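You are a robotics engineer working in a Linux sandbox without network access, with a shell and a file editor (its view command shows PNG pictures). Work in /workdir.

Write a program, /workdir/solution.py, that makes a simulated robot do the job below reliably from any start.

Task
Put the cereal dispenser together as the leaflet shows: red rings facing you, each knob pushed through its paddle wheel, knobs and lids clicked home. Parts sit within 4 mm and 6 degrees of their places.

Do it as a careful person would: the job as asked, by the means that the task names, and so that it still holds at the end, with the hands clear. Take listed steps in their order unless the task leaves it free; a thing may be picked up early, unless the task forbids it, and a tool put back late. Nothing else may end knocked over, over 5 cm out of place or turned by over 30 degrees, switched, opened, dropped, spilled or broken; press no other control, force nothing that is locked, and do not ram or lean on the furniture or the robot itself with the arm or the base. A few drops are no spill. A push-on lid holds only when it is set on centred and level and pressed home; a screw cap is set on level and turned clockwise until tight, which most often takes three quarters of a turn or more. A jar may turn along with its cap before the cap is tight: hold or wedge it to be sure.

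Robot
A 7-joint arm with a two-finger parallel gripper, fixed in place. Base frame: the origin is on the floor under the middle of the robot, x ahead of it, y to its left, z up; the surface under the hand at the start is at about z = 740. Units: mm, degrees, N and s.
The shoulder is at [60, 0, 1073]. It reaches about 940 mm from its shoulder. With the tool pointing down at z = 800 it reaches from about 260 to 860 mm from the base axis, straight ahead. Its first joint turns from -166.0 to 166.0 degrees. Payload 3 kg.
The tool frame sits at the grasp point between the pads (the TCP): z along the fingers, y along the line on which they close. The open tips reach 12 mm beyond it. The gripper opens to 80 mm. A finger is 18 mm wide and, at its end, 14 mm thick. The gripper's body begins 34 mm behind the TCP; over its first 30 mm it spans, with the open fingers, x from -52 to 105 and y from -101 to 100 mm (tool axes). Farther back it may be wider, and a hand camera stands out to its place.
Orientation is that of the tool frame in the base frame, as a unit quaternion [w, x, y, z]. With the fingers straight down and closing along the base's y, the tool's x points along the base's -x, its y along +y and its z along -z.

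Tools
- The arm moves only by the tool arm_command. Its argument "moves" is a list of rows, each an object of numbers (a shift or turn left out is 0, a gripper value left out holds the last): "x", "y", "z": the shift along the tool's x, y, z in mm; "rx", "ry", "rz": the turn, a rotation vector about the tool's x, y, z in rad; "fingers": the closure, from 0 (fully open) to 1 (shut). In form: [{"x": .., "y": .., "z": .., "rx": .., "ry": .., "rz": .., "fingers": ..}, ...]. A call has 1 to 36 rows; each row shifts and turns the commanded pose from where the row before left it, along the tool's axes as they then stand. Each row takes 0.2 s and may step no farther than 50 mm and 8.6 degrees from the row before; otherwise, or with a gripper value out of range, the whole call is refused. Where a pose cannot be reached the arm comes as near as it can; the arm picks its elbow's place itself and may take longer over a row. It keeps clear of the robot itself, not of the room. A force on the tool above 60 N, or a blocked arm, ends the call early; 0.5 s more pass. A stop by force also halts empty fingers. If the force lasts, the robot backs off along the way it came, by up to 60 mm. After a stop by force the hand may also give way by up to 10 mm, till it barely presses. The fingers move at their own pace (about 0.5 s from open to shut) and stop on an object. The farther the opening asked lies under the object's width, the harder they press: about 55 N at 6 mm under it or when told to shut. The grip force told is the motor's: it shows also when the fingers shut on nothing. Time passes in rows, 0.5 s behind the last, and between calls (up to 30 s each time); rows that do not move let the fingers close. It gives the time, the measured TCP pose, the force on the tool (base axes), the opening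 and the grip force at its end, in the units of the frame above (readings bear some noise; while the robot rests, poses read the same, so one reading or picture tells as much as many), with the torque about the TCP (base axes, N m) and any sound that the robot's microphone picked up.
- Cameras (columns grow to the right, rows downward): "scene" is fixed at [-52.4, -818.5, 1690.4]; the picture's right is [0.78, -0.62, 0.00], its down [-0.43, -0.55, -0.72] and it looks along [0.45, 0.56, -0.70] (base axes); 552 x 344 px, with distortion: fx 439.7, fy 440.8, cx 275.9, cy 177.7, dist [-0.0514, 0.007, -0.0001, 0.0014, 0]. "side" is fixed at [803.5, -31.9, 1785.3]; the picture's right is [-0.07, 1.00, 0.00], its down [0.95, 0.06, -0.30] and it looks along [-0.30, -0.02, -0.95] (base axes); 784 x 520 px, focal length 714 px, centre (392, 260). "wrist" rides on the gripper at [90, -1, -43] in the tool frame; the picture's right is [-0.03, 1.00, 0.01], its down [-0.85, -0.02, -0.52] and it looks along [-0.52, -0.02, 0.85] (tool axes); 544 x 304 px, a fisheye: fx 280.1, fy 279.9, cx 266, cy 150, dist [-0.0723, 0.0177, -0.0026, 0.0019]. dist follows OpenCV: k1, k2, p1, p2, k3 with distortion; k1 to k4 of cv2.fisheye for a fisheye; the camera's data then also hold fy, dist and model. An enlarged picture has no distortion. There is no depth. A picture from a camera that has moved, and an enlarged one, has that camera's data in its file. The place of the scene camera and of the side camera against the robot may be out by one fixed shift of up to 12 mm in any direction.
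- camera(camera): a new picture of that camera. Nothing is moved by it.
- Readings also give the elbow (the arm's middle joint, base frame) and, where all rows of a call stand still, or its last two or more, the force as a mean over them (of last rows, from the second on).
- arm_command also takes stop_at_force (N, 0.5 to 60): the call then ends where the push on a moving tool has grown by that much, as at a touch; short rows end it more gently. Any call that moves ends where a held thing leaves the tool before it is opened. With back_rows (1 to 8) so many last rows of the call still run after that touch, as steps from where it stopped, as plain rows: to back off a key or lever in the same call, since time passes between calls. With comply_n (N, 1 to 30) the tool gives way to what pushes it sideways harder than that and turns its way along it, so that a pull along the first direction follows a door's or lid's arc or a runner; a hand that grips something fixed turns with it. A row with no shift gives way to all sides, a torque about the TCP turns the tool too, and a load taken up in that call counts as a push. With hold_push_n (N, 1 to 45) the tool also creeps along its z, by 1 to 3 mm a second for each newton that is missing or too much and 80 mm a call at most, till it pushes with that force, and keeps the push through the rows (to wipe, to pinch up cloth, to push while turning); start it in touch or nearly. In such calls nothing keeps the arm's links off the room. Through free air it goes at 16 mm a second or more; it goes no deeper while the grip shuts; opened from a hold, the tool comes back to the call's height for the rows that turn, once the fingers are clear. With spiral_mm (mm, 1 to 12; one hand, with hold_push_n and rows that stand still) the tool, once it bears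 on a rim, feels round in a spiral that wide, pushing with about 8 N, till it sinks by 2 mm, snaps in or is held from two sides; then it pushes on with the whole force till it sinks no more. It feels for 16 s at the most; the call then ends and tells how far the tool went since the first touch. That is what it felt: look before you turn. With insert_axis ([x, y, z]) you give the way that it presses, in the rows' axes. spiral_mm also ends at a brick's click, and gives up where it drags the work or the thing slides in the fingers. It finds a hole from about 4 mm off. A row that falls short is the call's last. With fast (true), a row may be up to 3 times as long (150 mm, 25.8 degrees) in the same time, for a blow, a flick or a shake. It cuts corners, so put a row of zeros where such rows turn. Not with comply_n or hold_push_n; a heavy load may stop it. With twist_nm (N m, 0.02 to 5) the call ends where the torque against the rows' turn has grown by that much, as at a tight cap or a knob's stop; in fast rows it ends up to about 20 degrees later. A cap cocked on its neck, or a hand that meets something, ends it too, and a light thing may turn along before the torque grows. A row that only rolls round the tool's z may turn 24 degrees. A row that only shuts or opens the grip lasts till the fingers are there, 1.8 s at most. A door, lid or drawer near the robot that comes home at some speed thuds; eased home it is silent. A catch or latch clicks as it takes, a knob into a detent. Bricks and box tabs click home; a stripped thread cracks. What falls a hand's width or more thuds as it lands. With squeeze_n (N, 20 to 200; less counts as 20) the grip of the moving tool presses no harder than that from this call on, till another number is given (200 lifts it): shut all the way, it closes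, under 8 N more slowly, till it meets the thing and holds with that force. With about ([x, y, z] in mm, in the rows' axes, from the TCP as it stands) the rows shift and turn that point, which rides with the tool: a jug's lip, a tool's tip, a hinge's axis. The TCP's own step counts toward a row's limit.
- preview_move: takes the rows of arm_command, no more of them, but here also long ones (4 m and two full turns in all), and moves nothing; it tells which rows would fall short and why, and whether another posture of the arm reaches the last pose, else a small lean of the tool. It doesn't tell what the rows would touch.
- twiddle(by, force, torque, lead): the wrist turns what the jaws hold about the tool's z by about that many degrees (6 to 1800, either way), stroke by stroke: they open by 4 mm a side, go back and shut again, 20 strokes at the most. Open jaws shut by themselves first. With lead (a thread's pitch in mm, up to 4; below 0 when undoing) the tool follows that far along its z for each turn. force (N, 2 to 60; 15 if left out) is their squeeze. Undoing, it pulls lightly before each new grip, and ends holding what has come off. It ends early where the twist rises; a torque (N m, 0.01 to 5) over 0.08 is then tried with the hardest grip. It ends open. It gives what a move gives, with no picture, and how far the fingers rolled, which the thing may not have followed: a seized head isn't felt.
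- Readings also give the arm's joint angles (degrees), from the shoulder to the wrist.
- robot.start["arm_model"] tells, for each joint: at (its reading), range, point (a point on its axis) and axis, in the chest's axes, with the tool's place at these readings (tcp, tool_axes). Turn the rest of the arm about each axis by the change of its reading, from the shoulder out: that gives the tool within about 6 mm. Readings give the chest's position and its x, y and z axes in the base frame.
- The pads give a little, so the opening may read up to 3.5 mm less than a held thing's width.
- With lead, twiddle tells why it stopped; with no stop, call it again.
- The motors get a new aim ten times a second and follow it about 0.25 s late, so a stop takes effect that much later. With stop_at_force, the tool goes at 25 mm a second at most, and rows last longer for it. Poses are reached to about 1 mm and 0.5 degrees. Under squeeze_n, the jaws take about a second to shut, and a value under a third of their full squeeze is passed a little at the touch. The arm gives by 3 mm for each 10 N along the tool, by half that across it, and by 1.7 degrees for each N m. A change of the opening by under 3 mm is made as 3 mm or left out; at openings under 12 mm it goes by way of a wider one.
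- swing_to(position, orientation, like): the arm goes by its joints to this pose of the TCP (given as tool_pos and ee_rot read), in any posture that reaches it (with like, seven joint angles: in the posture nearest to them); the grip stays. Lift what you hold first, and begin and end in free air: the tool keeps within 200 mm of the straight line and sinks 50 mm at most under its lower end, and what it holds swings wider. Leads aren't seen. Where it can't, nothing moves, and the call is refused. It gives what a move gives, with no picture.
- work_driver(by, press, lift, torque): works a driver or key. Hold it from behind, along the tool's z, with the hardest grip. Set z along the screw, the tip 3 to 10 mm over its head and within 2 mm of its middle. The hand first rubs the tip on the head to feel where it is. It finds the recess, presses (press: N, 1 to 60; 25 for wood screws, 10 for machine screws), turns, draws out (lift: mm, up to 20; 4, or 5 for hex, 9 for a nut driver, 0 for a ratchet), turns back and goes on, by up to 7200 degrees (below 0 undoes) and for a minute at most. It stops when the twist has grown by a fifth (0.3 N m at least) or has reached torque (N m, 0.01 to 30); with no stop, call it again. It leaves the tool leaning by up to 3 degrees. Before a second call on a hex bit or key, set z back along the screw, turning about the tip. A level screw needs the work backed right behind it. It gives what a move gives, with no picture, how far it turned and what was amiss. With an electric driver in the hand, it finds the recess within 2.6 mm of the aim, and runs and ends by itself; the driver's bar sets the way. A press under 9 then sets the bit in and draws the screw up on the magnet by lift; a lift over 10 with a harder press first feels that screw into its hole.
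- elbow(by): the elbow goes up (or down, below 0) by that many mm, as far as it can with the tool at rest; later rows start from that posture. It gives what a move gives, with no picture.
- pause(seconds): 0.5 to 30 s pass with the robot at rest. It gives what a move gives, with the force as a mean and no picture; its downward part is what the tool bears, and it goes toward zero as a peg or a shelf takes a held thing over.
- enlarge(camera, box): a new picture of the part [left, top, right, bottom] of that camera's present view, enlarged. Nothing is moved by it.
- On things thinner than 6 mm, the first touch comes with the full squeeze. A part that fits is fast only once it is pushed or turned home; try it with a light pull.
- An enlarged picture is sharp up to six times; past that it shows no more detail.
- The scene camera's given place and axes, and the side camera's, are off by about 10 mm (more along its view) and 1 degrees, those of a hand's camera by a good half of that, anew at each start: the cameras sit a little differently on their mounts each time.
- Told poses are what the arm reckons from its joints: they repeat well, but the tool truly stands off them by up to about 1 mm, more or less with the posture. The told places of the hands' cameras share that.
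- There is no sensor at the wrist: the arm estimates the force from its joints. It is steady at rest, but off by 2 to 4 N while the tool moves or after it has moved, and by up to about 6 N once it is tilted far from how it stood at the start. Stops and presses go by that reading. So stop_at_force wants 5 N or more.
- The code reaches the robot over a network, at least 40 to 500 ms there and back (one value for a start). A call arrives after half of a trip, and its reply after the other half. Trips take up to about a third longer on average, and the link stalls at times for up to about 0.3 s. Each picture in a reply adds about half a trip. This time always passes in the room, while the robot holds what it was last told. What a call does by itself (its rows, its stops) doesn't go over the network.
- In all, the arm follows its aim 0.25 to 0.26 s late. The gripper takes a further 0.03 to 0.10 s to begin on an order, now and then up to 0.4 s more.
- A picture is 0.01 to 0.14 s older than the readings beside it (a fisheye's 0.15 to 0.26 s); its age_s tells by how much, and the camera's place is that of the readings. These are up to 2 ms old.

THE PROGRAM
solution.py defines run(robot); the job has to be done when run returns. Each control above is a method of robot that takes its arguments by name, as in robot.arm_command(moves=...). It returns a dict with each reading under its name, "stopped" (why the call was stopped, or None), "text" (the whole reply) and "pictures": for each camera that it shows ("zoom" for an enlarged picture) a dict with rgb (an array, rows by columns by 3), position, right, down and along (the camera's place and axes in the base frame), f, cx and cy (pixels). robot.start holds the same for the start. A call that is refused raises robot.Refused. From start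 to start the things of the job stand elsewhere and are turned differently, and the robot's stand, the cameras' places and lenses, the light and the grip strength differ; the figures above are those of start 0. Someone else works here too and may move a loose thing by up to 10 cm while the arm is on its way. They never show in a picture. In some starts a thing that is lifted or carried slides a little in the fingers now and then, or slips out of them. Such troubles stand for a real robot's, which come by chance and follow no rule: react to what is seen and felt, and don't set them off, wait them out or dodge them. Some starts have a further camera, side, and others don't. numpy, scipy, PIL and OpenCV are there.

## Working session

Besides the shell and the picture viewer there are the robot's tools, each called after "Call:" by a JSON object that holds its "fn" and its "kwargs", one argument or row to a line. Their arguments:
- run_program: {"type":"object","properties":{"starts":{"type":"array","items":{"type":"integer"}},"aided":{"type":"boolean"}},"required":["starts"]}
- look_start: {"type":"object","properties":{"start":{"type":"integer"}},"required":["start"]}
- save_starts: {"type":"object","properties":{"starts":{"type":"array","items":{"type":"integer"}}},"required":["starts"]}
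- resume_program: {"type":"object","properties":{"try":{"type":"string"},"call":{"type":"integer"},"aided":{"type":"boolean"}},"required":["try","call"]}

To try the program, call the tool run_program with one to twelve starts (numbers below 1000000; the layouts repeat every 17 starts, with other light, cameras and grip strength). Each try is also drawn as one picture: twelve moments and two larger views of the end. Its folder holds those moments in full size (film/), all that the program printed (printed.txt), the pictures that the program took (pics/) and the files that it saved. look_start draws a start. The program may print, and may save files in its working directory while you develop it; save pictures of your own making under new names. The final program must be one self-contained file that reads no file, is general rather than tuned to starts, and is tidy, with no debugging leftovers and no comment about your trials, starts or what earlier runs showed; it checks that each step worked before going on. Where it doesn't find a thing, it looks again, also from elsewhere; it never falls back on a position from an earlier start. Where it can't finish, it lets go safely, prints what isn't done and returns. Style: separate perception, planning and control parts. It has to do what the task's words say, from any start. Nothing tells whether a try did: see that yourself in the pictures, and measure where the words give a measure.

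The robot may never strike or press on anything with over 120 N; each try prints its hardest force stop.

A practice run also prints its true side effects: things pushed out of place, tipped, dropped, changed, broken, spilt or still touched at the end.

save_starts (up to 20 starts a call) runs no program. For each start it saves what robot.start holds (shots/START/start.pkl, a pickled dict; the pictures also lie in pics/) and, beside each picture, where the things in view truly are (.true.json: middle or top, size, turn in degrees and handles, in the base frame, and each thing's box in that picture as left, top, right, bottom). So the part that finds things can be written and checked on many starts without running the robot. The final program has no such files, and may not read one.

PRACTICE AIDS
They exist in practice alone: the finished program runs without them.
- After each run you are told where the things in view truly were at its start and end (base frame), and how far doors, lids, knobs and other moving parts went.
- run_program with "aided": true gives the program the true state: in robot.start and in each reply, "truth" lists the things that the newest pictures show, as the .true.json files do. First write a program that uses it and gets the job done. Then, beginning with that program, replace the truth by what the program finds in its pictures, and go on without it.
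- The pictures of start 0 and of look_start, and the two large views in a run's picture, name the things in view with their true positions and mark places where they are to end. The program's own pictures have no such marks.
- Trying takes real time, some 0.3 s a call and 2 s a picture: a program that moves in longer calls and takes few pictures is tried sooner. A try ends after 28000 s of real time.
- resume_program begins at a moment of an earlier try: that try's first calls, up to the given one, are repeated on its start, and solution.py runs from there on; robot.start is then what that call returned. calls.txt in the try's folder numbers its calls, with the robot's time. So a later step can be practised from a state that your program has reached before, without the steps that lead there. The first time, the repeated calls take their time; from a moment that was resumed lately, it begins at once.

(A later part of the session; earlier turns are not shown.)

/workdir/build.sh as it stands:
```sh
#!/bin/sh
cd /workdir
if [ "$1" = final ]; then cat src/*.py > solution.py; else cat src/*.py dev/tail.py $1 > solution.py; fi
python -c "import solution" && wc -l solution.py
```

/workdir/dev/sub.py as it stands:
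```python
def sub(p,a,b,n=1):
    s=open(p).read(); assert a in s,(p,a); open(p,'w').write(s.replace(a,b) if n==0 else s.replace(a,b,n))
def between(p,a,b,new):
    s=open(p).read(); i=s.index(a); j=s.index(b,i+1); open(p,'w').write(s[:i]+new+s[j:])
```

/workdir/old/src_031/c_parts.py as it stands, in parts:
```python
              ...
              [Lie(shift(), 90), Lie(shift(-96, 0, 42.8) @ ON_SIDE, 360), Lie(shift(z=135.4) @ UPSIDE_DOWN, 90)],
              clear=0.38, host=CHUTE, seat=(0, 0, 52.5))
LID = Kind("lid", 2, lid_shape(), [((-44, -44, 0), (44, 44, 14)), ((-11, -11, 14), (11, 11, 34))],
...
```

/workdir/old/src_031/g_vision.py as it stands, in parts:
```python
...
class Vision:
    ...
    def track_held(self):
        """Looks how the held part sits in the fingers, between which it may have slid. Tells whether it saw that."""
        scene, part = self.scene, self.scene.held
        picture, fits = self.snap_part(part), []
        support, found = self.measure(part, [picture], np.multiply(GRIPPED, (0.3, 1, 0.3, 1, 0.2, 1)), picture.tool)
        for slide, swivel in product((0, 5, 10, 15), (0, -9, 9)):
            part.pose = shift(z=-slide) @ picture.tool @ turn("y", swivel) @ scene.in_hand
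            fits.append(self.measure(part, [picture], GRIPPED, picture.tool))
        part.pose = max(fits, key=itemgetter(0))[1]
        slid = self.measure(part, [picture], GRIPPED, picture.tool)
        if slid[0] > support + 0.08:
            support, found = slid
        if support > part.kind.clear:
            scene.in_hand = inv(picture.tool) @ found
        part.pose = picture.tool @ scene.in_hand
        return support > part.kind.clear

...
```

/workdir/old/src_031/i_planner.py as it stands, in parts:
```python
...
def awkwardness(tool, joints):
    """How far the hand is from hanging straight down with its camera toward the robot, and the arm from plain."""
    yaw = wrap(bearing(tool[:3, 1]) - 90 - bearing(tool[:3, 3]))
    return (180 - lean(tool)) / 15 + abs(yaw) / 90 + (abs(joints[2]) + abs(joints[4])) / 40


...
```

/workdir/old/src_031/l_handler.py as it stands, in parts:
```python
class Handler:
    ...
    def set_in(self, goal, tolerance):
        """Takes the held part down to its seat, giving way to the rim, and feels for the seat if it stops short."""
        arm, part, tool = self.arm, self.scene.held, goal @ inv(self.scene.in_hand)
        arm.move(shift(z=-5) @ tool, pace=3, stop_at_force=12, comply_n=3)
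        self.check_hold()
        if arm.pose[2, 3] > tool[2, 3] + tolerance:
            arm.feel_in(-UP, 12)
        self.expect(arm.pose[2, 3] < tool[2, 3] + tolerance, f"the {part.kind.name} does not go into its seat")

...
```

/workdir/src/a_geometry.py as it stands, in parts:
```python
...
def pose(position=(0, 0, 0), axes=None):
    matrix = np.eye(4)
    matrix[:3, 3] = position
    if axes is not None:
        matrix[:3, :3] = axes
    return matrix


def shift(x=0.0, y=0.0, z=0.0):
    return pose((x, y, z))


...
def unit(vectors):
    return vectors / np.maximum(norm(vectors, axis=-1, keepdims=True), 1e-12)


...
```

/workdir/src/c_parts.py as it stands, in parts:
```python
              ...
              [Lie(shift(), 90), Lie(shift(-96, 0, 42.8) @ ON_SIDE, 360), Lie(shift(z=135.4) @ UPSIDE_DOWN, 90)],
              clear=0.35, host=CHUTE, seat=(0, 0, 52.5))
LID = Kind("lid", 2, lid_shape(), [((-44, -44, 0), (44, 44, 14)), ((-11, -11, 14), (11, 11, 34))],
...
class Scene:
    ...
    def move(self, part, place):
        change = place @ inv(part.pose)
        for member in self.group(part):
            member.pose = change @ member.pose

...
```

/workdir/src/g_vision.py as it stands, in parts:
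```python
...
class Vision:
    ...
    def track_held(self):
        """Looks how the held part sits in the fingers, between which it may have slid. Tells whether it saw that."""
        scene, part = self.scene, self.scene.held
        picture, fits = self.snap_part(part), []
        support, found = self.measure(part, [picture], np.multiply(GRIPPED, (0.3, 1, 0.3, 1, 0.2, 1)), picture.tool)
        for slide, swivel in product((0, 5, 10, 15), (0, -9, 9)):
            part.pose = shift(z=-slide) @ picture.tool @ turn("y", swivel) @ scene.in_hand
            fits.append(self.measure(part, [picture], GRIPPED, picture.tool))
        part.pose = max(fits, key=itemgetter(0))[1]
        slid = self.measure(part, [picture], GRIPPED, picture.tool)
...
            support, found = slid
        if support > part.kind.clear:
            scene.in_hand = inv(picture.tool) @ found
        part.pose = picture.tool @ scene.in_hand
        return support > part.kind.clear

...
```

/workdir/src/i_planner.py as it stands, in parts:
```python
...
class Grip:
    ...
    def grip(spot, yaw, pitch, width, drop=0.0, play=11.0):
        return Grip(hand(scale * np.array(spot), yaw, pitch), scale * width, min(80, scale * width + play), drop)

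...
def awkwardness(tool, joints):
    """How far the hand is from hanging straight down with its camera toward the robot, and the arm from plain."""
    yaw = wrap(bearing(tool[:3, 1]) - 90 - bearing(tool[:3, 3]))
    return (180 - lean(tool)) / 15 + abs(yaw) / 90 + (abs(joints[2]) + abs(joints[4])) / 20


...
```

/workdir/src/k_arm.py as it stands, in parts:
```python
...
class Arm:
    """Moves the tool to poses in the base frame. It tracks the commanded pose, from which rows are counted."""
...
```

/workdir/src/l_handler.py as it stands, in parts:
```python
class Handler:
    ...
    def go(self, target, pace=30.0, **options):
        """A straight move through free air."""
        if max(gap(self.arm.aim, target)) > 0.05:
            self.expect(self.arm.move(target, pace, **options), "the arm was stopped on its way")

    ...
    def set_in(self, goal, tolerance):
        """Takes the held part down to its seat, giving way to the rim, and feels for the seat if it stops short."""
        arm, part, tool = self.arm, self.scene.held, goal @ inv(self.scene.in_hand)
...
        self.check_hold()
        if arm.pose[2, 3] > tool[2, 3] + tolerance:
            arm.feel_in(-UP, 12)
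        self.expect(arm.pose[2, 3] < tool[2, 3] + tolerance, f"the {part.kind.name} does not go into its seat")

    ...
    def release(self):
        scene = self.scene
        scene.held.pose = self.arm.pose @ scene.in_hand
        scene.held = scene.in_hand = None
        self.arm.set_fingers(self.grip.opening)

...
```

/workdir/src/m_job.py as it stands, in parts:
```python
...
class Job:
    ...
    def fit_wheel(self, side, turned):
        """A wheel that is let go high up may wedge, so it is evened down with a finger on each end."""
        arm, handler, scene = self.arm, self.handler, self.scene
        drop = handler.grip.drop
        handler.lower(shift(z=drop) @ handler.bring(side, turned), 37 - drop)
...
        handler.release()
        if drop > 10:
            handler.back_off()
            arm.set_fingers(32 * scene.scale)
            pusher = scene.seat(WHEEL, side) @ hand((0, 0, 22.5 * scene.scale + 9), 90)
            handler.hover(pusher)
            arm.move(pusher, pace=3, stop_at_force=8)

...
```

View /workdir/v/a.png

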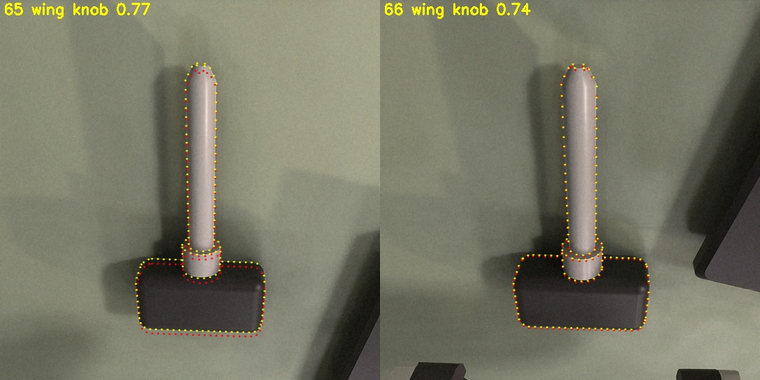

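```bash
cd /workdir && cat > /tmp/e.py <<'E'
exec(open('dev/sub.py').read())
sub('src/l_handler.py','arm.move(shift(z=-5) @ tool, pace=3, stop_at_force=12, comply_n=3)','arm.move(shift(z=0 if self.grip.drop else -5) @ tool, pace=3, stop_at_force=12, comply_n=3)')
sub('src/i_planner.py','abs(joints[4])) / 40','abs(joints[4])) / 20')
sub('src/g_vision.py','if slid[0] > support + 0.08:','if slid[0] > support + 0.08 or support <= part.kind.clear:')
sub('src/c_parts.py','clear=0.38','clear=0.35')
sub('src/m_job.py','''37 - drop)
        handler.release()''','''37 - drop)
        handler.go(shift(z=1) @ arm.aim)
        handler.release()''')
E
python /tmp/e.py; for f in runs/02[1-7]*/log.txt runs/031*/log.txt; do grep -B2 'fit_knob/press_home arm_c stop' $f | grep 'fit_knob' | sed "s|^|${f:5:11} |; s/arm_c//; s/install.//; s/fit_knob.//; s/stopped in.*/STOP/" | cut -c1-125; done | head -24; grep -n '^  29[5-9] ' runs/031_start16/log.txt | cut -c1-100; cat dev/x_knob.py | head -5
```

```text
021_start15   485 t759  stop6 [474.9, 167.5, 888.5] F [-1.2, -0.3, -0.3] w 38.6 
021_start15   486 t761 press_home  stop9 [475.9, 168.0, 888.8] F [-2.3, -0.2, 0.7] w 38.6 heard: snap | STOP
027_start15   409 t687  stop6 [472.2, 167.0, 888.1] F [-2.3, -1.2, 0.6] w 38.6 
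027_start15   410 t689 press_home  stop8 [475.0, 167.7, 887.6] F [-4.0, -0.6, 1.1] w 38.6 heard: snap | STOP
027_start15   519 t879  stop6 [488.1, 63.9, 889.7] F [-0.9, 1.6, 0.3] w 38.4 STOP
027_start15   520 t880 press_home  stop9 [488.6, 64.1, 889.7] F [-0.9, 1.9, 0.3] w 38.4 STOP
027_start15   521 t882 press_home  stop15 [493.4, 64.9, 891.1] F [-3.2, 2.4, 3.2] w 38.4 heard: snap | STOP
031_start10   288 t469  stop6 [663.1, 300.4, 896.0] F [-0.8, 2.3, -1.6] w 42.9 
031_start10   289 t470 press_home  stop8 [664.5, 300.3, 896.1] F [-1.1, 1.4, -1.0] w 42.9 heard: snap | STOP
031_start10   395 t653  stop6 [604.3, 201.4, 895.7] F [-0.1, 2.0, 0.1] w 42.9 
031_start10   396 t654 press_home  stop9 [605.6, 200.8, 895.8] F [-0.8, 1.8, -0.2] w 42.9 heard: snap | STOP
031_start13   292 t458  stop6 [556.4, 140.2, 888.0] F [-3.8, 0.2, 0.3] w 41.7 stops so far: 1, the hardest at 60 N
031_start13   293 t460 press_home  stop6 [557.1, 140.3, 887.3] F [-4.5, -0.3, -0.2] w 41.7 heard: snap | stops so far: 1, the
031_start14   315 t500  stop6 [725.7, 109.5, 878.1] F [-1.2, -0.8, 0.7] w 39.6 
031_start14   316 t501 press_home  stop9 [727.5, 110.2, 878.5] F [-2.7, -0.2, 0.8] w 39.6 heard: snap | STOP
031_start14   343 t541  stop6 [757.1, 7.1, 878.6] F [0.4, 0.0, -1.0] w 39.6 
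031_start14   344 t543 press_home  stop10 [759.1, 7.9, 878.6] F [-1.6, 0.0, -0.2] w 39.6 heard: snap | STOP
031_start16   299 t451  stop6 [528.9, -54.4, 900.8] F [-0.3, 1.7, -1.2] w 44.7 
031_start16   300 t452 press_home  stop9 [535.6, -55.1, 899.9] F [-4.2, 1.7, -0.9] w 44.7 heard: snap
234:  295 t441 hold_at/creep arm_c stop8 [465.0, -46.1, 899.9] F [0.8, 0.3, 0.0] w 44.7 
237:  298 t444 hold_at/creep arm_c stop8 [465.1, -45.7, 899.9] F [0.5, 0.0, 0.3] w 44.7 
238:  299 t451 install/fit_knob arm_c stop6 [528.9, -54.4, 900.8] F [-0.3, 1.7, -1.2] w 44.7 
def _x(self):
    self.find_stand(); sc=self.scene; arm=self.arm
    t=[t for t in self.arm.robot.start['truth'] if t['name']=='wing knob'][0]
    part=Part(KNOB,upright([*t['centre'][:2],sc.table+7.8*sc.scale],t['yaw']+90)@shift(-29.5*sc.scale)); sc.parts.append(part); home=part.pose.copy()
    for x,touch,sq in ((2,0,200),(2,1,200),(2,1,20),(0,1,200),(6,1,200),(-3,1,35)):
```

```bash
cd /workdir && cat > /tmp/x.py <<'E'
def run(robot):
    arm=Arm(robot); o=[f'{arm.pose[:3,3]} {arm.opening}']; d=unit(np.array([63.8,-9.0,0])); T=arm.aim.copy()
    def L(n): o.append(f"{n} {(arm.pose[:3,3]-T[:3,3])@d:.1f} F{arm.force@d:.1f} {arm.clicked}")
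    arm.move(pose(58*d)@T,2,stop_at_force=6); L('in')
    for s in range(60,76,2):
        arm.move(pose(s*d)@T,0.5); L(s)
        if arm.clicked: break
    for pace in (6,12,25):
        if arm.clicked: break
        here=arm.pose; s=(here[:3,3]-T[:3,3])@d
        arm.move(pose((s-22)*d)@T,4); L('back')
        arm.move(pose((s+2.9)*d)@T,pace); L(f'tap{pace}')
    open('log.txt','w').write(' | '.join(o)+'\n')
E
./build.sh /tmp/x.py
```

```text
1807 solution.py
```

Call:
{"fn": "resume_program", "kwargs": {
  "try": "031_start16",
  "call": 298,
  "aided": true
}}

```text
start 16: the program ran to its end; ended at 458 s after 6 calls; force stops 0; side effects: cd knob0 is still touched; picture: runs/032_start16/film.png
truly, at the start (base frame, mm): dispenser stand middle [563.0, -120.0, 802.0], turned -98.0 degrees; crumb tray middle [391.0, -66.0, 750.0], turned -91.0 degrees; chute middle [359.0, 114.0, 773.0], turned -103.0 degrees; paddle wheel middle [520.0, 216.0, 773.0], turned -125.0 degrees; clear hopper middle [655.0, 153.0, 813.0], turned -97.0 degrees; chute middle [380.0, 244.0, 773.0], turned -91.0 degrees; paddle wheel middle [469.0, 147.0, 773.0], turned -124.0 degrees; clear hopper middle [704.0, 285.0, 813.0], turned -23.0 degrees; wing knob middle [368.0, -232.0, 749.0], turned -102.0 degrees; square lid middle [563.0, -384.0, 758.0], turned 170.0 degrees; wing knob middle [406.0, -310.0, 749.0], turned -90.0 degrees; square lid middle [359.0, -406.0, 758.0], turned -94.0 degrees; thumb nut middle [320.0, -516.0, 749.0], turned -56.0 degrees; thumb nut middle [396.0, -518.0, 749.0], turned -121.0 degrees; long roller middle [470.0, -597.0, 768.0], turned 82.0 degrees; axle keeper middle [353.0, -632.0, 759.0], turned -130.0 degrees
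truly, at the end (base frame, mm): dispenser stand middle [568.0, -121.0, 802.0], turned -98.0 degrees; crumb tray middle [556.0, -120.0, 767.0], turned -98.0 degrees; chute middle [579.0, -62.0, 876.0], turned -98.0 degrees; paddle wheel middle [581.0, -62.0, 894.0], turned -98.0 degrees; clear hopper middle [655.0, 153.0, 813.0], turned -97.0 degrees; chute middle [562.0, -182.0, 875.0], turned -98.0 degrees; paddle wheel middle [562.0, -182.0, 893.0], turned 82.0 degrees; clear hopper middle [704.0, 285.0, 813.0], turned -23.0 degrees; wing knob middle [560.0, -59.0, 894.0], turned -98.0 degrees; square lid middle [563.0, -384.0, 758.0], turned 170.0 degrees; wing knob middle [406.0, -310.0, 749.0], turned -90.0 degrees; square lid middle [359.0, -406.0, 758.0], turned -94.0 degrees; wheel rest middle [495.0, 181.0, 747.0], turned -126.0 degrees; leaflet middle [766.0, -327.0, 874.0], turned -100.0 degrees
```

```bash
cd /workdir && cat runs/032*/log.txt; ./build.sh
```

```text
[465.  -45.8 899.9] 44.7 | in 56.8 F0.3 False | 60 58.9 F0.6 False | 62 60.8 F-0.3 False | 64 62.7 F-0.2 False | 66 65.0 F0.3 False | 68 66.7 F-3.8 True
1794 solution.py
```

```bash
cd /workdir && sed -n '/^== crumb/,/^== hopper/p' runs/031_start16/log.txt | grep ' stand sup\| chute sup\|knob\* sup\|^==' | sed 's/\[[^]]*\] at//' | cut -c1-70 | head -34 | paste - - 
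```

```text
== crumb tray 0	    o24 stand sup 0.29  [ 562.6 -120.5  741.5] -8.0
== chute -1	    o26 chute sup 0.76  [380.  244.2 741.3] -1.3
    o27 chute sup 0.77  [379.9 244.3 741.1] -1.3	    o28 stand sup 0.34  [ 566.5 -121.4  741.6] -7.8
    o33 chute sup 0.79  [ 561.2 -181.7  844.1] -7.6	== chute 1
    o34 chute sup 0.71  [359.4 114.6 741.4] -13.2	    o35 chute sup 0.71  [359.4 114.5 741.2] -13.2
    o36 stand sup 0.75  [ 567.4 -121.1  741.6] -8.0	    o41 chute sup 0.77  [579.3 -61.5 843.8] -8.2
== paddle wheel -1	    o44 chute sup 0.84  [ 561.7 -181.6  844. ] -7.7
== paddle wheel 1	    o52 chute sup 0.75  [578.8 -61.4 844.3] -8.1
== wing knob 1	    o60 chute sup 0.67  [579.2 -61.8 844. ] -8.0
    o61 wing knob* sup 0.70  [ 563.4 -124.6  949.4] -8.3	    o62 wing knob* sup 0.70  [ 563.4 -124.6  949.4] -8.3
    o63 wing knob* sup 0.67  [463.2 -45.5 894.8] -7.9	    o64 wing knob* sup 0.67  [463.1 -45.5 894.8] -7.9
== wing knob -1	    o67 chute sup 0.70  [ 564.5 -182.   844.2] -9.3
    o68 wing knob* sup 0.65  [ 545.9 -245.   949.1] -7.9	    o69 wing knob* sup 0.66  [ 545.8 -244.9  949.1] -7.9
    o70 wing knob* sup 0.63  [ 448.8 -163.4  894.6] -9.3	    o71 wing knob* sup 0.63  [ 448.8 -163.4  894.6] -9.3
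== hopper -1	
```

```bash
cd /workdir && ./build.sh
```

```text
1794 solution.py
```

Call:
{"fn": "run_program", "kwargs": {
  "starts": [35,36,38,39,40,41,43,45,46,54]
}}

```text
start 35: the program ran to its end; ended at 833 s after 538 calls; force stops 0; side effects: none; picture: runs/033_start35/film.png
truly, at the start (base frame, mm): dispenser stand middle [699.0, 111.0, 799.0], turned -76.0 degrees; crumb tray middle [506.0, 79.0, 753.0], turned -94.0 degrees; chute middle [515.0, 244.0, 773.0], turned -113.0 degrees; paddle wheel middle [550.0, 393.0, 773.0], turned 86.0 degrees; clear hopper middle [896.0, 204.0, 808.0], turned -143.0 degrees; chute middle [464.0, 411.0, 773.0], turned -105.0 degrees; paddle wheel middle [545.0, 318.0, 773.0], turned 86.0 degrees; clear hopper middle [682.0, 434.0, 808.0], turned 82.0 degrees; wing knob middle [448.0, -68.0, 752.0], turned -92.0 degrees; square lid middle [689.0, -116.0, 761.0], turned 150.0 degrees; wing knob middle [512.0, -130.0, 752.0], turned -99.0 degrees; square lid middle [577.0, -239.0, 761.0], turned -171.0 degrees; wheel rest middle [547.0, 355.0, 751.0], turned -94.0 degrees
truly, at the end (base frame, mm): dispenser stand middle [700.0, 112.0, 799.0], turned -76.0 degrees; crumb tray middle [691.0, 109.0, 768.0], turned -76.0 degrees; chute middle [715.0, 62.0, 862.0], turned -76.0 degrees; paddle wheel middle [692.0, 163.0, 877.0], turned 104.0 degrees; clear hopper middle [690.0, 163.0, 947.0], turned -166.0 degrees; chute middle [691.0, 163.0, 862.0], turned -76.0 degrees; paddle wheel middle [716.0, 62.0, 877.0], turned -76.0 degrees; clear hopper middle [714.0, 62.0, 947.0], turned 104.0 degrees; wing knob middle [674.0, 159.0, 878.0], turned -76.0 degrees; square lid middle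 [690.0, 163.0, 1018.0], turned -166.0 degrees; wing knob middle [699.0, 58.0, 878.0], turned -76.0 degrees; square lid middle [714.0, 62.0, 1018.0], turned -76.0 degrees
Setback: the crumb tray is not where it was.
The dispenser is put together.

start 36: the program ran to its end; ended at 957 s after 501 calls; force stops 0; side effects: none; picture: runs/033_start36/film.png
truly, at the start (base frame, mm): dispenser stand middle [522.0, 242.0, 798.0], turned -83.0 degrees; crumb tray middle [356.0, 185.0, 746.0], turned -75.0 degrees; chute middle [314.0, 401.0, 768.0], turned -46.0 degrees; paddle wheel middle [410.0, 512.0, 768.0], turned 104.0 degrees; clear hopper middle [528.0, 498.0, 808.0], turned -2.0 degrees; chute middle [272.0, 537.0, 768.0], turned -119.0 degrees; paddle wheel middle [430.0, 429.0, 768.0], turned 104.0 degrees; clear hopper middle [555.0, 626.0, 808.0], turned 8.0 degrees; wing knob middle [412.0, 38.0, 744.0], turned -35.0 degrees; square lid middle [569.0, 31.0, 754.0], turned -91.0 degrees; wing knob middle [409.0, -62.0, 744.0], turned -85.0 degrees; square lid middle [524.0, -145.0, 754.0], turned -113.0 degrees; wheel rest middle [420.0, 471.0, 743.0], turned -76.0 degrees
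truly, at the end (base frame, mm): dispenser stand middle [523.0, 242.0, 798.0], turned -83.0 degrees; crumb tray middle [511.0, 241.0, 763.0], turned -83.0 degrees; chute middle [534.0, 183.0, 870.0], turned -83.0 degrees; paddle wheel middle [519.0, 302.0, 888.0], turned 97.0 degrees; clear hopper middle [534.0, 183.0, 967.0], turned -82.0 degrees; chute middle [518.0, 301.0, 870.0], turned -83.0 degrees; paddle wheel middle [535.0, 184.0, 888.0], turned 97.0 degrees; clear hopper middle [518.0, 301.0, 967.0], turned -83.0 degrees; wing knob middle [514.0, 181.0, 888.0], turned -83.0 degrees; square lid middle [534.0, 183.0, 1049.0], turned 97.0 degrees; wing knob middle [499.0, 299.0, 888.0], turned -83.0 degrees; square lid middle [518.0, 301.0, 1049.0], turned -83.0 degrees
The dispenser is put together.

start 38: the program ran to its end; ended at 819 s after 450 calls; force stops 0; side effects: none; picture: runs/033_start38/film.png
truly, at the start (base frame, mm): dispenser stand middle [694.0, 72.0, 804.0], turned -75.0 degrees; crumb tray middle [513.0, 31.0, 757.0], turned -62.0 degrees; chute middle [426.0, 266.0, 778.0], turned -79.0 degrees; paddle wheel middle [567.0, 344.0, 778.0], turned 82.0 degrees; clear hopper middle [834.0, 345.0, 814.0], turned 40.0 degrees; chute middle [560.0, 453.0, 778.0], turned -36.0 degrees; paddle wheel middle [561.0, 267.0, 778.0], turned 82.0 degrees; clear hopper middle [697.0, 453.0, 814.0], turned -154.0 degrees; wing knob middle [489.0, -129.0, 756.0], turned -72.0 degrees; square lid middle [759.0, -235.0, 765.0], turned -62.0 degrees; wing knob middle [545.0, -262.0, 756.0], turned -95.0 degrees; square lid middle [602.0, -171.0, 765.0], turned -105.0 degrees; wheel rest middle [567.0, 306.0, 755.0], turned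 -98.0 degrees
truly, at the end (base frame, mm): dispenser stand middle [694.0, 72.0, 804.0], turned -75.0 degrees; crumb tray middle [684.0, 69.0, 773.0], turned -75.0 degrees; chute middle [710.0, 19.0, 871.0], turned -75.0 degrees; paddle wheel middle [711.0, 19.0, 887.0], turned -75.0 degrees; clear hopper middle [681.0, 125.0, 959.0], turned 15.0 degrees; chute middle [682.0, 125.0, 871.0], turned -75.0 degrees; paddle wheel middle [683.0, 125.0, 887.0], turned -75.0 degrees; clear hopper middle [710.0, 19.0, 959.0], turned -165.0 degrees; wing knob middle [665.0, 121.0, 887.0], turned -75.0 degrees; square lid middle [710.0, 19.0, 1034.0], turned 15.0 degrees; wing knob middle [693.0, 15.0, 887.0], turned -75.0 degrees; square lid middle [681.0, 125.0, 1034.0], turned -75.0 degrees
The dispenser is put together.

start 39: the program ran to its end; ended at 1197 s after 644 calls; force stops 0; side effects: none; picture: runs/033_start39/film.png
truly, at the start (base frame, mm): dispenser stand middle [624.0, 183.0, 798.0], turned -90.0 degrees; crumb tray middle [369.0, 113.0, 747.0], turned -76.0 degrees; chute middle [304.0, 290.0, 769.0], turned -50.0 degrees; paddle wheel middle [408.0, 449.0, 769.0], turned 81.0 degrees; clear hopper middle [525.0, 412.0, 809.0], turned -94.0 degrees; chute middle [274.0, 451.0, 769.0], turned -58.0 degrees; paddle wheel middle [395.0, 366.0, 769.0], turned 81.0 degrees; clear hopper middle [648.0, 411.0, 809.0], turned 4.0 degrees; wing knob middle [374.0, -68.0, 746.0], turned -106.0 degrees; square lid middle [662.0, -55.0, 756.0], turned -162.0 degrees; wing knob middle [468.0, -211.0, 746.0], turned -79.0 degrees; square lid middle [623.0, -204.0, 756.0], turned -174.0 degrees
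truly, at the end (base frame, mm): dispenser stand middle [624.0, 183.0, 798.0], turned -90.0 degrees; crumb tray middle [613.0, 182.0, 764.0], turned 90.0 degrees; chute middle [627.0, 125.0, 869.0], turned -90.0 degrees; paddle wheel middle [629.0, 242.0, 887.0], turned -90.0 degrees; clear hopper middle [628.0, 125.0, 964.0], turned -91.0 degrees; chute middle [628.0, 242.0, 869.0], turned -90.0 degrees; paddle wheel middle [628.0, 125.0, 887.0], turned 90.0 degrees; clear hopper middle [628.0, 242.0, 964.0], turned -91.0 degrees; wing knob middle [609.0, 242.0, 887.0], turned -90.0 degrees; square lid middle [628.0, 125.0, 1045.0], turned -90.0 degrees; wing knob middle [608.0, 125.0, 887.0], turned -90.0 degrees; square lid middle [628.0, 242.0, 1045.0], turned 180.0 degrees
Setback: the paddle wheel slipped out of the fingers.
Setback: the lid slipped out of the fingers.
The dispenser is put together.

start 40: the program ran to its end; ended at 1273 s after 775 calls; force stops 0; side effects: none; picture: runs/033_start40/film.png
truly, at the start (base frame, mm): dispenser stand middle [701.0, -6.0, 788.0], turned -99.0 degrees; crumb tray middle [521.0, 13.0, 743.0], turned -72.0 degrees; chute middle [498.0, 170.0, 763.0], turned -74.0 degrees; paddle wheel middle [600.0, 409.0, 763.0], turned 102.0 degrees; clear hopper middle [866.0, 278.0, 798.0], turned -139.0 degrees; chute middle [484.0, 317.0, 763.0], turned -91.0 degrees; paddle wheel middle [609.0, 334.0, 763.0], turned 99.0 degrees; clear hopper middle [698.0, 351.0, 798.0], turned 102.0 degrees; wing knob middle [466.0, -126.0, 742.0], turned -79.0 degrees; square lid middle [702.0, -242.0, 750.0], turned 125.0 degrees; wing knob middle [459.0, -241.0, 742.0], turned -67.0 degrees; square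 lid middle [592.0, -194.0, 750.0], turned 167.0 degrees; wheel rest middle [608.0, 372.0, 741.0], turned -78.0 degrees
truly, at the end (base frame, mm): dispenser stand middle [754.0, 67.0, 788.0], turned -95.0 degrees; crumb tray middle [734.0, 70.0, 758.0], turned -95.0 degrees; chute middle [770.0, 56.0, 869.0], turned 8.0 degrees; paddle wheel middle [761.0, 120.0, 867.0], turned 85.0 degrees; clear hopper middle [866.0, 278.0, 798.0], turned -139.0 degrees; chute middle [761.0, 120.0, 852.0], turned -95.0 degrees; paddle wheel middle [770.0, 73.0, 867.0], turned -92.0 degrees; clear hopper middle [698.0, 351.0, 798.0], turned 102.0 degrees; wing knob middle [474.0, -130.0, 742.0], turned -80.0 degrees; square lid middle [702.0, -242.0, 750.0], turned 125.0 degrees; wing knob middle [744.0, 121.0, 868.0], turned -95.0 degrees; square lid middle [592.0, -194.0, 750.0], turned 167.0 degrees
Setback: the chute is not where it was.
Setback: the chute is not where it was.
Setback: the chute is not where it was.
Setback: the chute is not where it was.
Setback: the chute is not where it was.
Setback: the chute is not where it was.
Setback: the chute is not where it was.
Setback: the chute is not where it was.
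Not done: wing knob (right), hopper (right), hopper (left), lid (left), lid (right).

start 41: the program ran to its end; ended at 965 s after 655 calls; force stops 0; side effects: none; picture: runs/033_start41/film.png
truly, at the start (base frame, mm): dispenser stand middle [736.0, 99.0, 804.0], turned -107.0 degrees; crumb tray middle [542.0, 179.0, 753.0], turned -98.0 degrees; chute middle [546.0, 341.0, 775.0], turned -88.0 degrees; paddle wheel middle [727.0, 381.0, 775.0], turned 58.0 degrees; clear hopper middle [894.0, 298.0, 815.0], turned 8.0 degrees; chute middle [585.0, 488.0, 775.0], turned -96.0 degrees; paddle wheel middle [681.0, 310.0, 775.0], turned 58.0 degrees; clear hopper middle [798.0, 493.0, 815.0], turned 159.0 degrees; wing knob middle [517.0, -5.0, 752.0], turned -117.0 degrees; square lid middle [757.0, -226.0, 761.0], turned 165.0 degrees; wing knob middle [501.0, -131.0, 752.0], turned -97.0 degrees; square lid middle [634.0, -158.0, 761.0], turned -89.0 degrees
truly, at the end (base frame, mm): dispenser stand middle [747.0, 97.0, 804.0], turned -108.0 degrees; crumb tray middle [736.0, 100.0, 770.0], turned -108.0 degrees; chute middle [732.0, 40.0, 876.0], turned -108.0 degrees; paddle wheel middle [732.0, 40.0, 894.0], turned 72.0 degrees; clear hopper middle [731.0, 41.0, 972.0], turned -18.0 degrees; chute middle [768.0, 153.0, 876.0], turned -107.0 degrees; paddle wheel middle [767.0, 153.0, 894.0], turned 73.0 degrees; clear hopper middle [767.0, 152.0, 972.0], turned 73.0 degrees; wing knob middle [713.0, 46.0, 894.0], turned -108.0 degrees; square lid middle [731.0, 41.0, 1054.0], turned 161.0 degrees; wing knob middle [749.0, 158.0, 894.0], turned -107.0 degrees; square lid middle [767.0, 152.0, 1054.0], turned -107.0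 degrees
Setback: the wing knob is not where it was.
The dispenser is put together.

start 43: the program ran to its end; ended at 749 s after 457 calls; force stops 0; side effects: none; picture: runs/033_start43/film.png
truly, at the start (base frame, mm): dispenser stand middle [550.0, 95.0, 803.0], turned -78.0 degrees; crumb tray middle [375.0, 49.0, 758.0], turned -78.0 degrees; chute middle [339.0, 262.0, 777.0], turned -64.0 degrees; paddle wheel middle [433.0, 368.0, 778.0], turned 101.0 degrees; clear hopper middle [623.0, 310.0, 813.0], turned 162.0 degrees; chute middle [322.0, 428.0, 777.0], turned -83.0 degrees; paddle wheel middle [447.0, 295.0, 778.0], turned 101.0 degrees; clear hopper middle [552.0, 431.0, 813.0], turned 84.0 degrees; wing knob middle [414.0, -93.0, 757.0], turned -87.0 degrees; square lid middle [551.0, -104.0, 765.0], turned -21.0 degrees; wing knob middle [373.0, -164.0, 757.0], turned -82.0 degrees; square lid middle [442.0, -251.0, 765.0], turned 54.0 degrees; wheel rest middle [440.0, 331.0, 756.0], turned -79.0 degrees
truly, at the end (base frame, mm): dispenser stand middle [552.0, 95.0, 803.0], turned -78.0 degrees; crumb tray middle [543.0, 94.0, 773.0], turned 102.0 degrees; chute middle [566.0, 44.0, 866.0], turned -78.0 degrees; paddle wheel middle [545.0, 147.0, 882.0], turned 102.0 degrees; clear hopper middle [544.0, 147.0, 951.0], turned 102.0 degrees; chute middle [544.0, 147.0, 866.0], turned -78.0 degrees; paddle wheel middle [567.0, 44.0, 882.0], turned -78.0 degrees; clear hopper middle [567.0, 44.0, 951.0], turned 12.0 degrees; wing knob middle [528.0, 143.0, 882.0], turned -78.0 degrees; square lid middle [567.0, 44.0, 1023.0], turned 102.0 degrees; wing knob middle [550.0, 41.0, 882.0], turned -78.0 degrees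; square lid middle [544.0, 147.0, 1023.0], turned 102.0 degrees
The dispenser is put together.

start 45: the program ran to its end; ended at 749 s after 481 calls; force stops 0; side effects: none; picture: runs/033_start45/film.png
truly, at the start (base frame, mm): dispenser stand middle [654.0, -87.0, 791.0], turned -86.0 degrees; crumb tray middle [463.0, -18.0, 742.0], turned -104.0 degrees; chute middle [443.0, 167.0, 763.0], turned -98.0 degrees; paddle wheel middle [601.0, 260.0, 763.0], turned 66.0 degrees; clear hopper middle [777.0, 115.0, 801.0], turned 108.0 degrees; chute middle [504.0, 295.0, 763.0], turned -111.0 degrees; paddle wheel middle [568.0, 187.0, 763.0], turned 66.0 degrees; clear hopper middle [713.0, 281.0, 801.0], turned -100.0 degrees; wing knob middle [410.0, -167.0, 741.0], turned -64.0 degrees; square lid middle [626.0, -339.0, 750.0], turned 95.0 degrees; wing knob middle [494.0, -295.0, 741.0], turned -96.0 degrees; square lid middle [468.0, -388.0, 750.0], turned 155.0 degrees; wheel rest middle [585.0, 224.0, 739.0], turned -114.0 degrees
truly, at the end (base frame, mm): dispenser stand middle [656.0, -86.0, 791.0], turned -86.0 degrees; crumb tray middle [646.0, -86.0, 758.0], turned -86.0 degrees; chute middle [664.0, -142.0, 859.0], turned -86.0 degrees; paddle wheel middle [656.0, -29.0, 876.0], turned 94.0 degrees; clear hopper middle [663.0, -142.0, 950.0], turned 94.0 degrees; chute middle [655.0, -29.0, 859.0], turned -86.0 degrees; paddle wheel middle [665.0, -142.0, 876.0], turned -86.0 degrees; clear hopper middle [654.0, -29.0, 950.0], turned -176.0 degrees; wing knob middle [637.0, -31.0, 876.0], turned -86.0 degrees; square lid middle [663.0, -142.0, 1028.0], turned -86.0 degrees; wing knob middle [645.0, -143.0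, 876.0], turned -86.0 degrees; square lid middle [654.0, -29.0, 1028.0], turned -86.0 degrees
The dispenser is put together.

start 46: the program ran to its end; ended at 811 s after 475 calls; force stops 0; side effects: none; picture: runs/033_start46/film.png
truly, at the start (base frame, mm): dispenser stand middle [665.0, 16.0, 806.0], turned -83.0 degrees; crumb tray middle [488.0, 37.0, 759.0], turned -77.0 degrees; chute middle [409.0, 233.0, 779.0], turned -78.0 degrees; paddle wheel middle [515.0, 360.0, 779.0], turned -87.0 degrees; clear hopper middle [780.0, 223.0, 815.0], turned 30.0 degrees; chute middle [387.0, 397.0, 779.0], turned -97.0 degrees; paddle wheel middle [515.0, 282.0, 779.0], turned 90.0 degrees; clear hopper middle [694.0, 367.0, 815.0], turned 156.0 degrees; wing knob middle [446.0, -145.0, 758.0], turned -89.0 degrees; square lid middle [614.0, -189.0, 766.0], turned 47.0 degrees; wing knob middle [428.0, -233.0, 758.0], turned -102.0 degrees; square lid middle [422.0, -346.0, 766.0], turned 171.0 degrees; thumb nut middle [442.0, -436.0, 758.0], turned -121.0 degrees
truly, at the end (base frame, mm): dispenser stand middle [665.0, 16.0, 806.0], turned -83.0 degrees; crumb tray middle [655.0, 14.0, 774.0], turned -83.0 degrees; chute middle [674.0, -38.0, 871.0], turned -83.0 degrees; paddle wheel middle [674.0, -38.0, 887.0], turned 97.0 degrees; clear hopper middle [674.0, -38.0, 959.0], turned 7.0 degrees; chute middle [660.0, 70.0, 871.0], turned -82.0 degrees; paddle wheel middle [661.0, 71.0, 887.0], turned -82.0 degrees; clear hopper middle [660.0, 70.0, 959.0], turned 99.0 degrees; wing knob middle [643.0, 68.0, 888.0], turned -82.0 degrees; square lid middle [660.0, 70.0, 1034.0], turned 99.0 degrees; wing knob middle [657.0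, -40.0, 888.0], turned -83.0 degrees; square lid middle [674.0, -38.0, 1034.0], turned -174.0 degrees
Setback: the lid slipped out of the fingers.
The dispenser is put together.

start 54: the program ran to its end; ended at 792 s after 478 calls; force stops 0; side effects: none; picture: runs/033_start54/film.png
truly, at the start (base frame, mm): dispenser stand middle [745.0, -11.0, 800.0], turned 76.0 degrees; crumb tray middle [574.0, 90.0, 751.0], turned -83.0 degrees; chute middle [508.0, 280.0, 773.0], turned -85.0 degrees; paddle wheel middle [680.0, 363.0, 773.0], turned 103.0 degrees; clear hopper middle [884.0, 381.0, 810.0], turned 92.0 degrees; chute middle [587.0, 455.0, 773.0], turned -113.0 degrees; paddle wheel middle [698.0, 284.0, 773.0], turned 103.0 degrees; clear hopper middle [754.0, 470.0, 810.0], turned 110.0 degrees; wing knob middle [540.0, -87.0, 750.0], turned -105.0 degrees; square lid middle [718.0, -282.0, 759.0], turned 37.0 degrees; wing knob middle [554.0, -172.0, 750.0], turned -109.0 degrees; square lid middle [448.0, -233.0, 759.0], turned 172.0 degrees; wheel rest middle [689.0, 324.0, 749.0], turned -77.0 degrees
truly, at the end (base frame, mm): dispenser stand middle [744.0, -11.0, 800.0], turned -104.0 degrees; crumb tray middle [733.0, -9.0, 768.0], turned -104.0 degrees; chute middle [733.0, -66.0, 869.0], turned -104.0 degrees; paddle wheel middle [761.0, 43.0, 885.0], turned 76.0 degrees; clear hopper middle [760.0, 43.0, 960.0], turned -14.0 degrees; chute middle [760.0, 44.0, 869.0], turned -104.0 degrees; paddle wheel middle [734.0, -66.0, 885.0], turned 76.0 degrees; clear hopper middle [733.0, -65.0, 960.0], turned -14.0 degrees; wing knob middle [742.0, 48.0, 886.0], turned -104.0 degrees; square lid middle [760.0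, 43.0, 1037.0], turned 76.0 degrees; wing knob middle [716.0, -61.0, 886.0], turned -104.0 degrees; square lid middle [733.0, -65.0, 1037.0], turned -104.0 degrees
The dispenser is put together.
```

```bash
cd /workdir && cp -r src old/src_033 && ls runs/033_start40 | head -30 && wc -l runs/033_start40/log.txt && cat runs/033_start40/printed.txt | cut -c1-200 | head -40; cat dev/sum.sh
```

```text
calls.txt
film
film.png
fits.pkl
log.txt
o000.jpg
o001.jpg
o002.jpg
o003.jpg
o004.jpg
o005.jpg
o006.jpg
o007.jpg
o008.jpg
o009.jpg
o010.jpg
o011.jpg
o012.jpg
o013.jpg
o014.jpg
o015.jpg
o016.jpg
o017.jpg
o018.jpg
o019.jpg
o020.jpg
o021.jpg
o022.jpg
o023.jpg
o024.jpg
661 runs/033_start40/log.txt
Setback: the chute is not where it was.
Setback: the chute is not where it was.
Setback: the chute is not where it was.
Setback: the chute is not where it was.
Setback: the chute is not where it was.
Setback: the chute is not where it was.
Setback: the chute is not where it was.
Setback: the chute is not where it was.
Not done: wing knob (right), hopper (right), hopper (left), lid (left), lid (right).
#!/bin/bash
# sum.sh RUNPREFIX
for d in /workdir/runs/$1*; do echo "-- $(basename $d) snaps $(grep -c 'heard: snap' $d/log.txt) thuds $(grep -c 'thud' $d/log.txt) last: $(grep '^==' $d/log.txt | tail -1) $(grep '^cpu' $d/log.txt | cut -c1-7)"; grep -n '^!!\|Error' $d/log.txt | sed 's/!! SETBACK //' | cut -c1-110 | head -${2:-6}; done
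```

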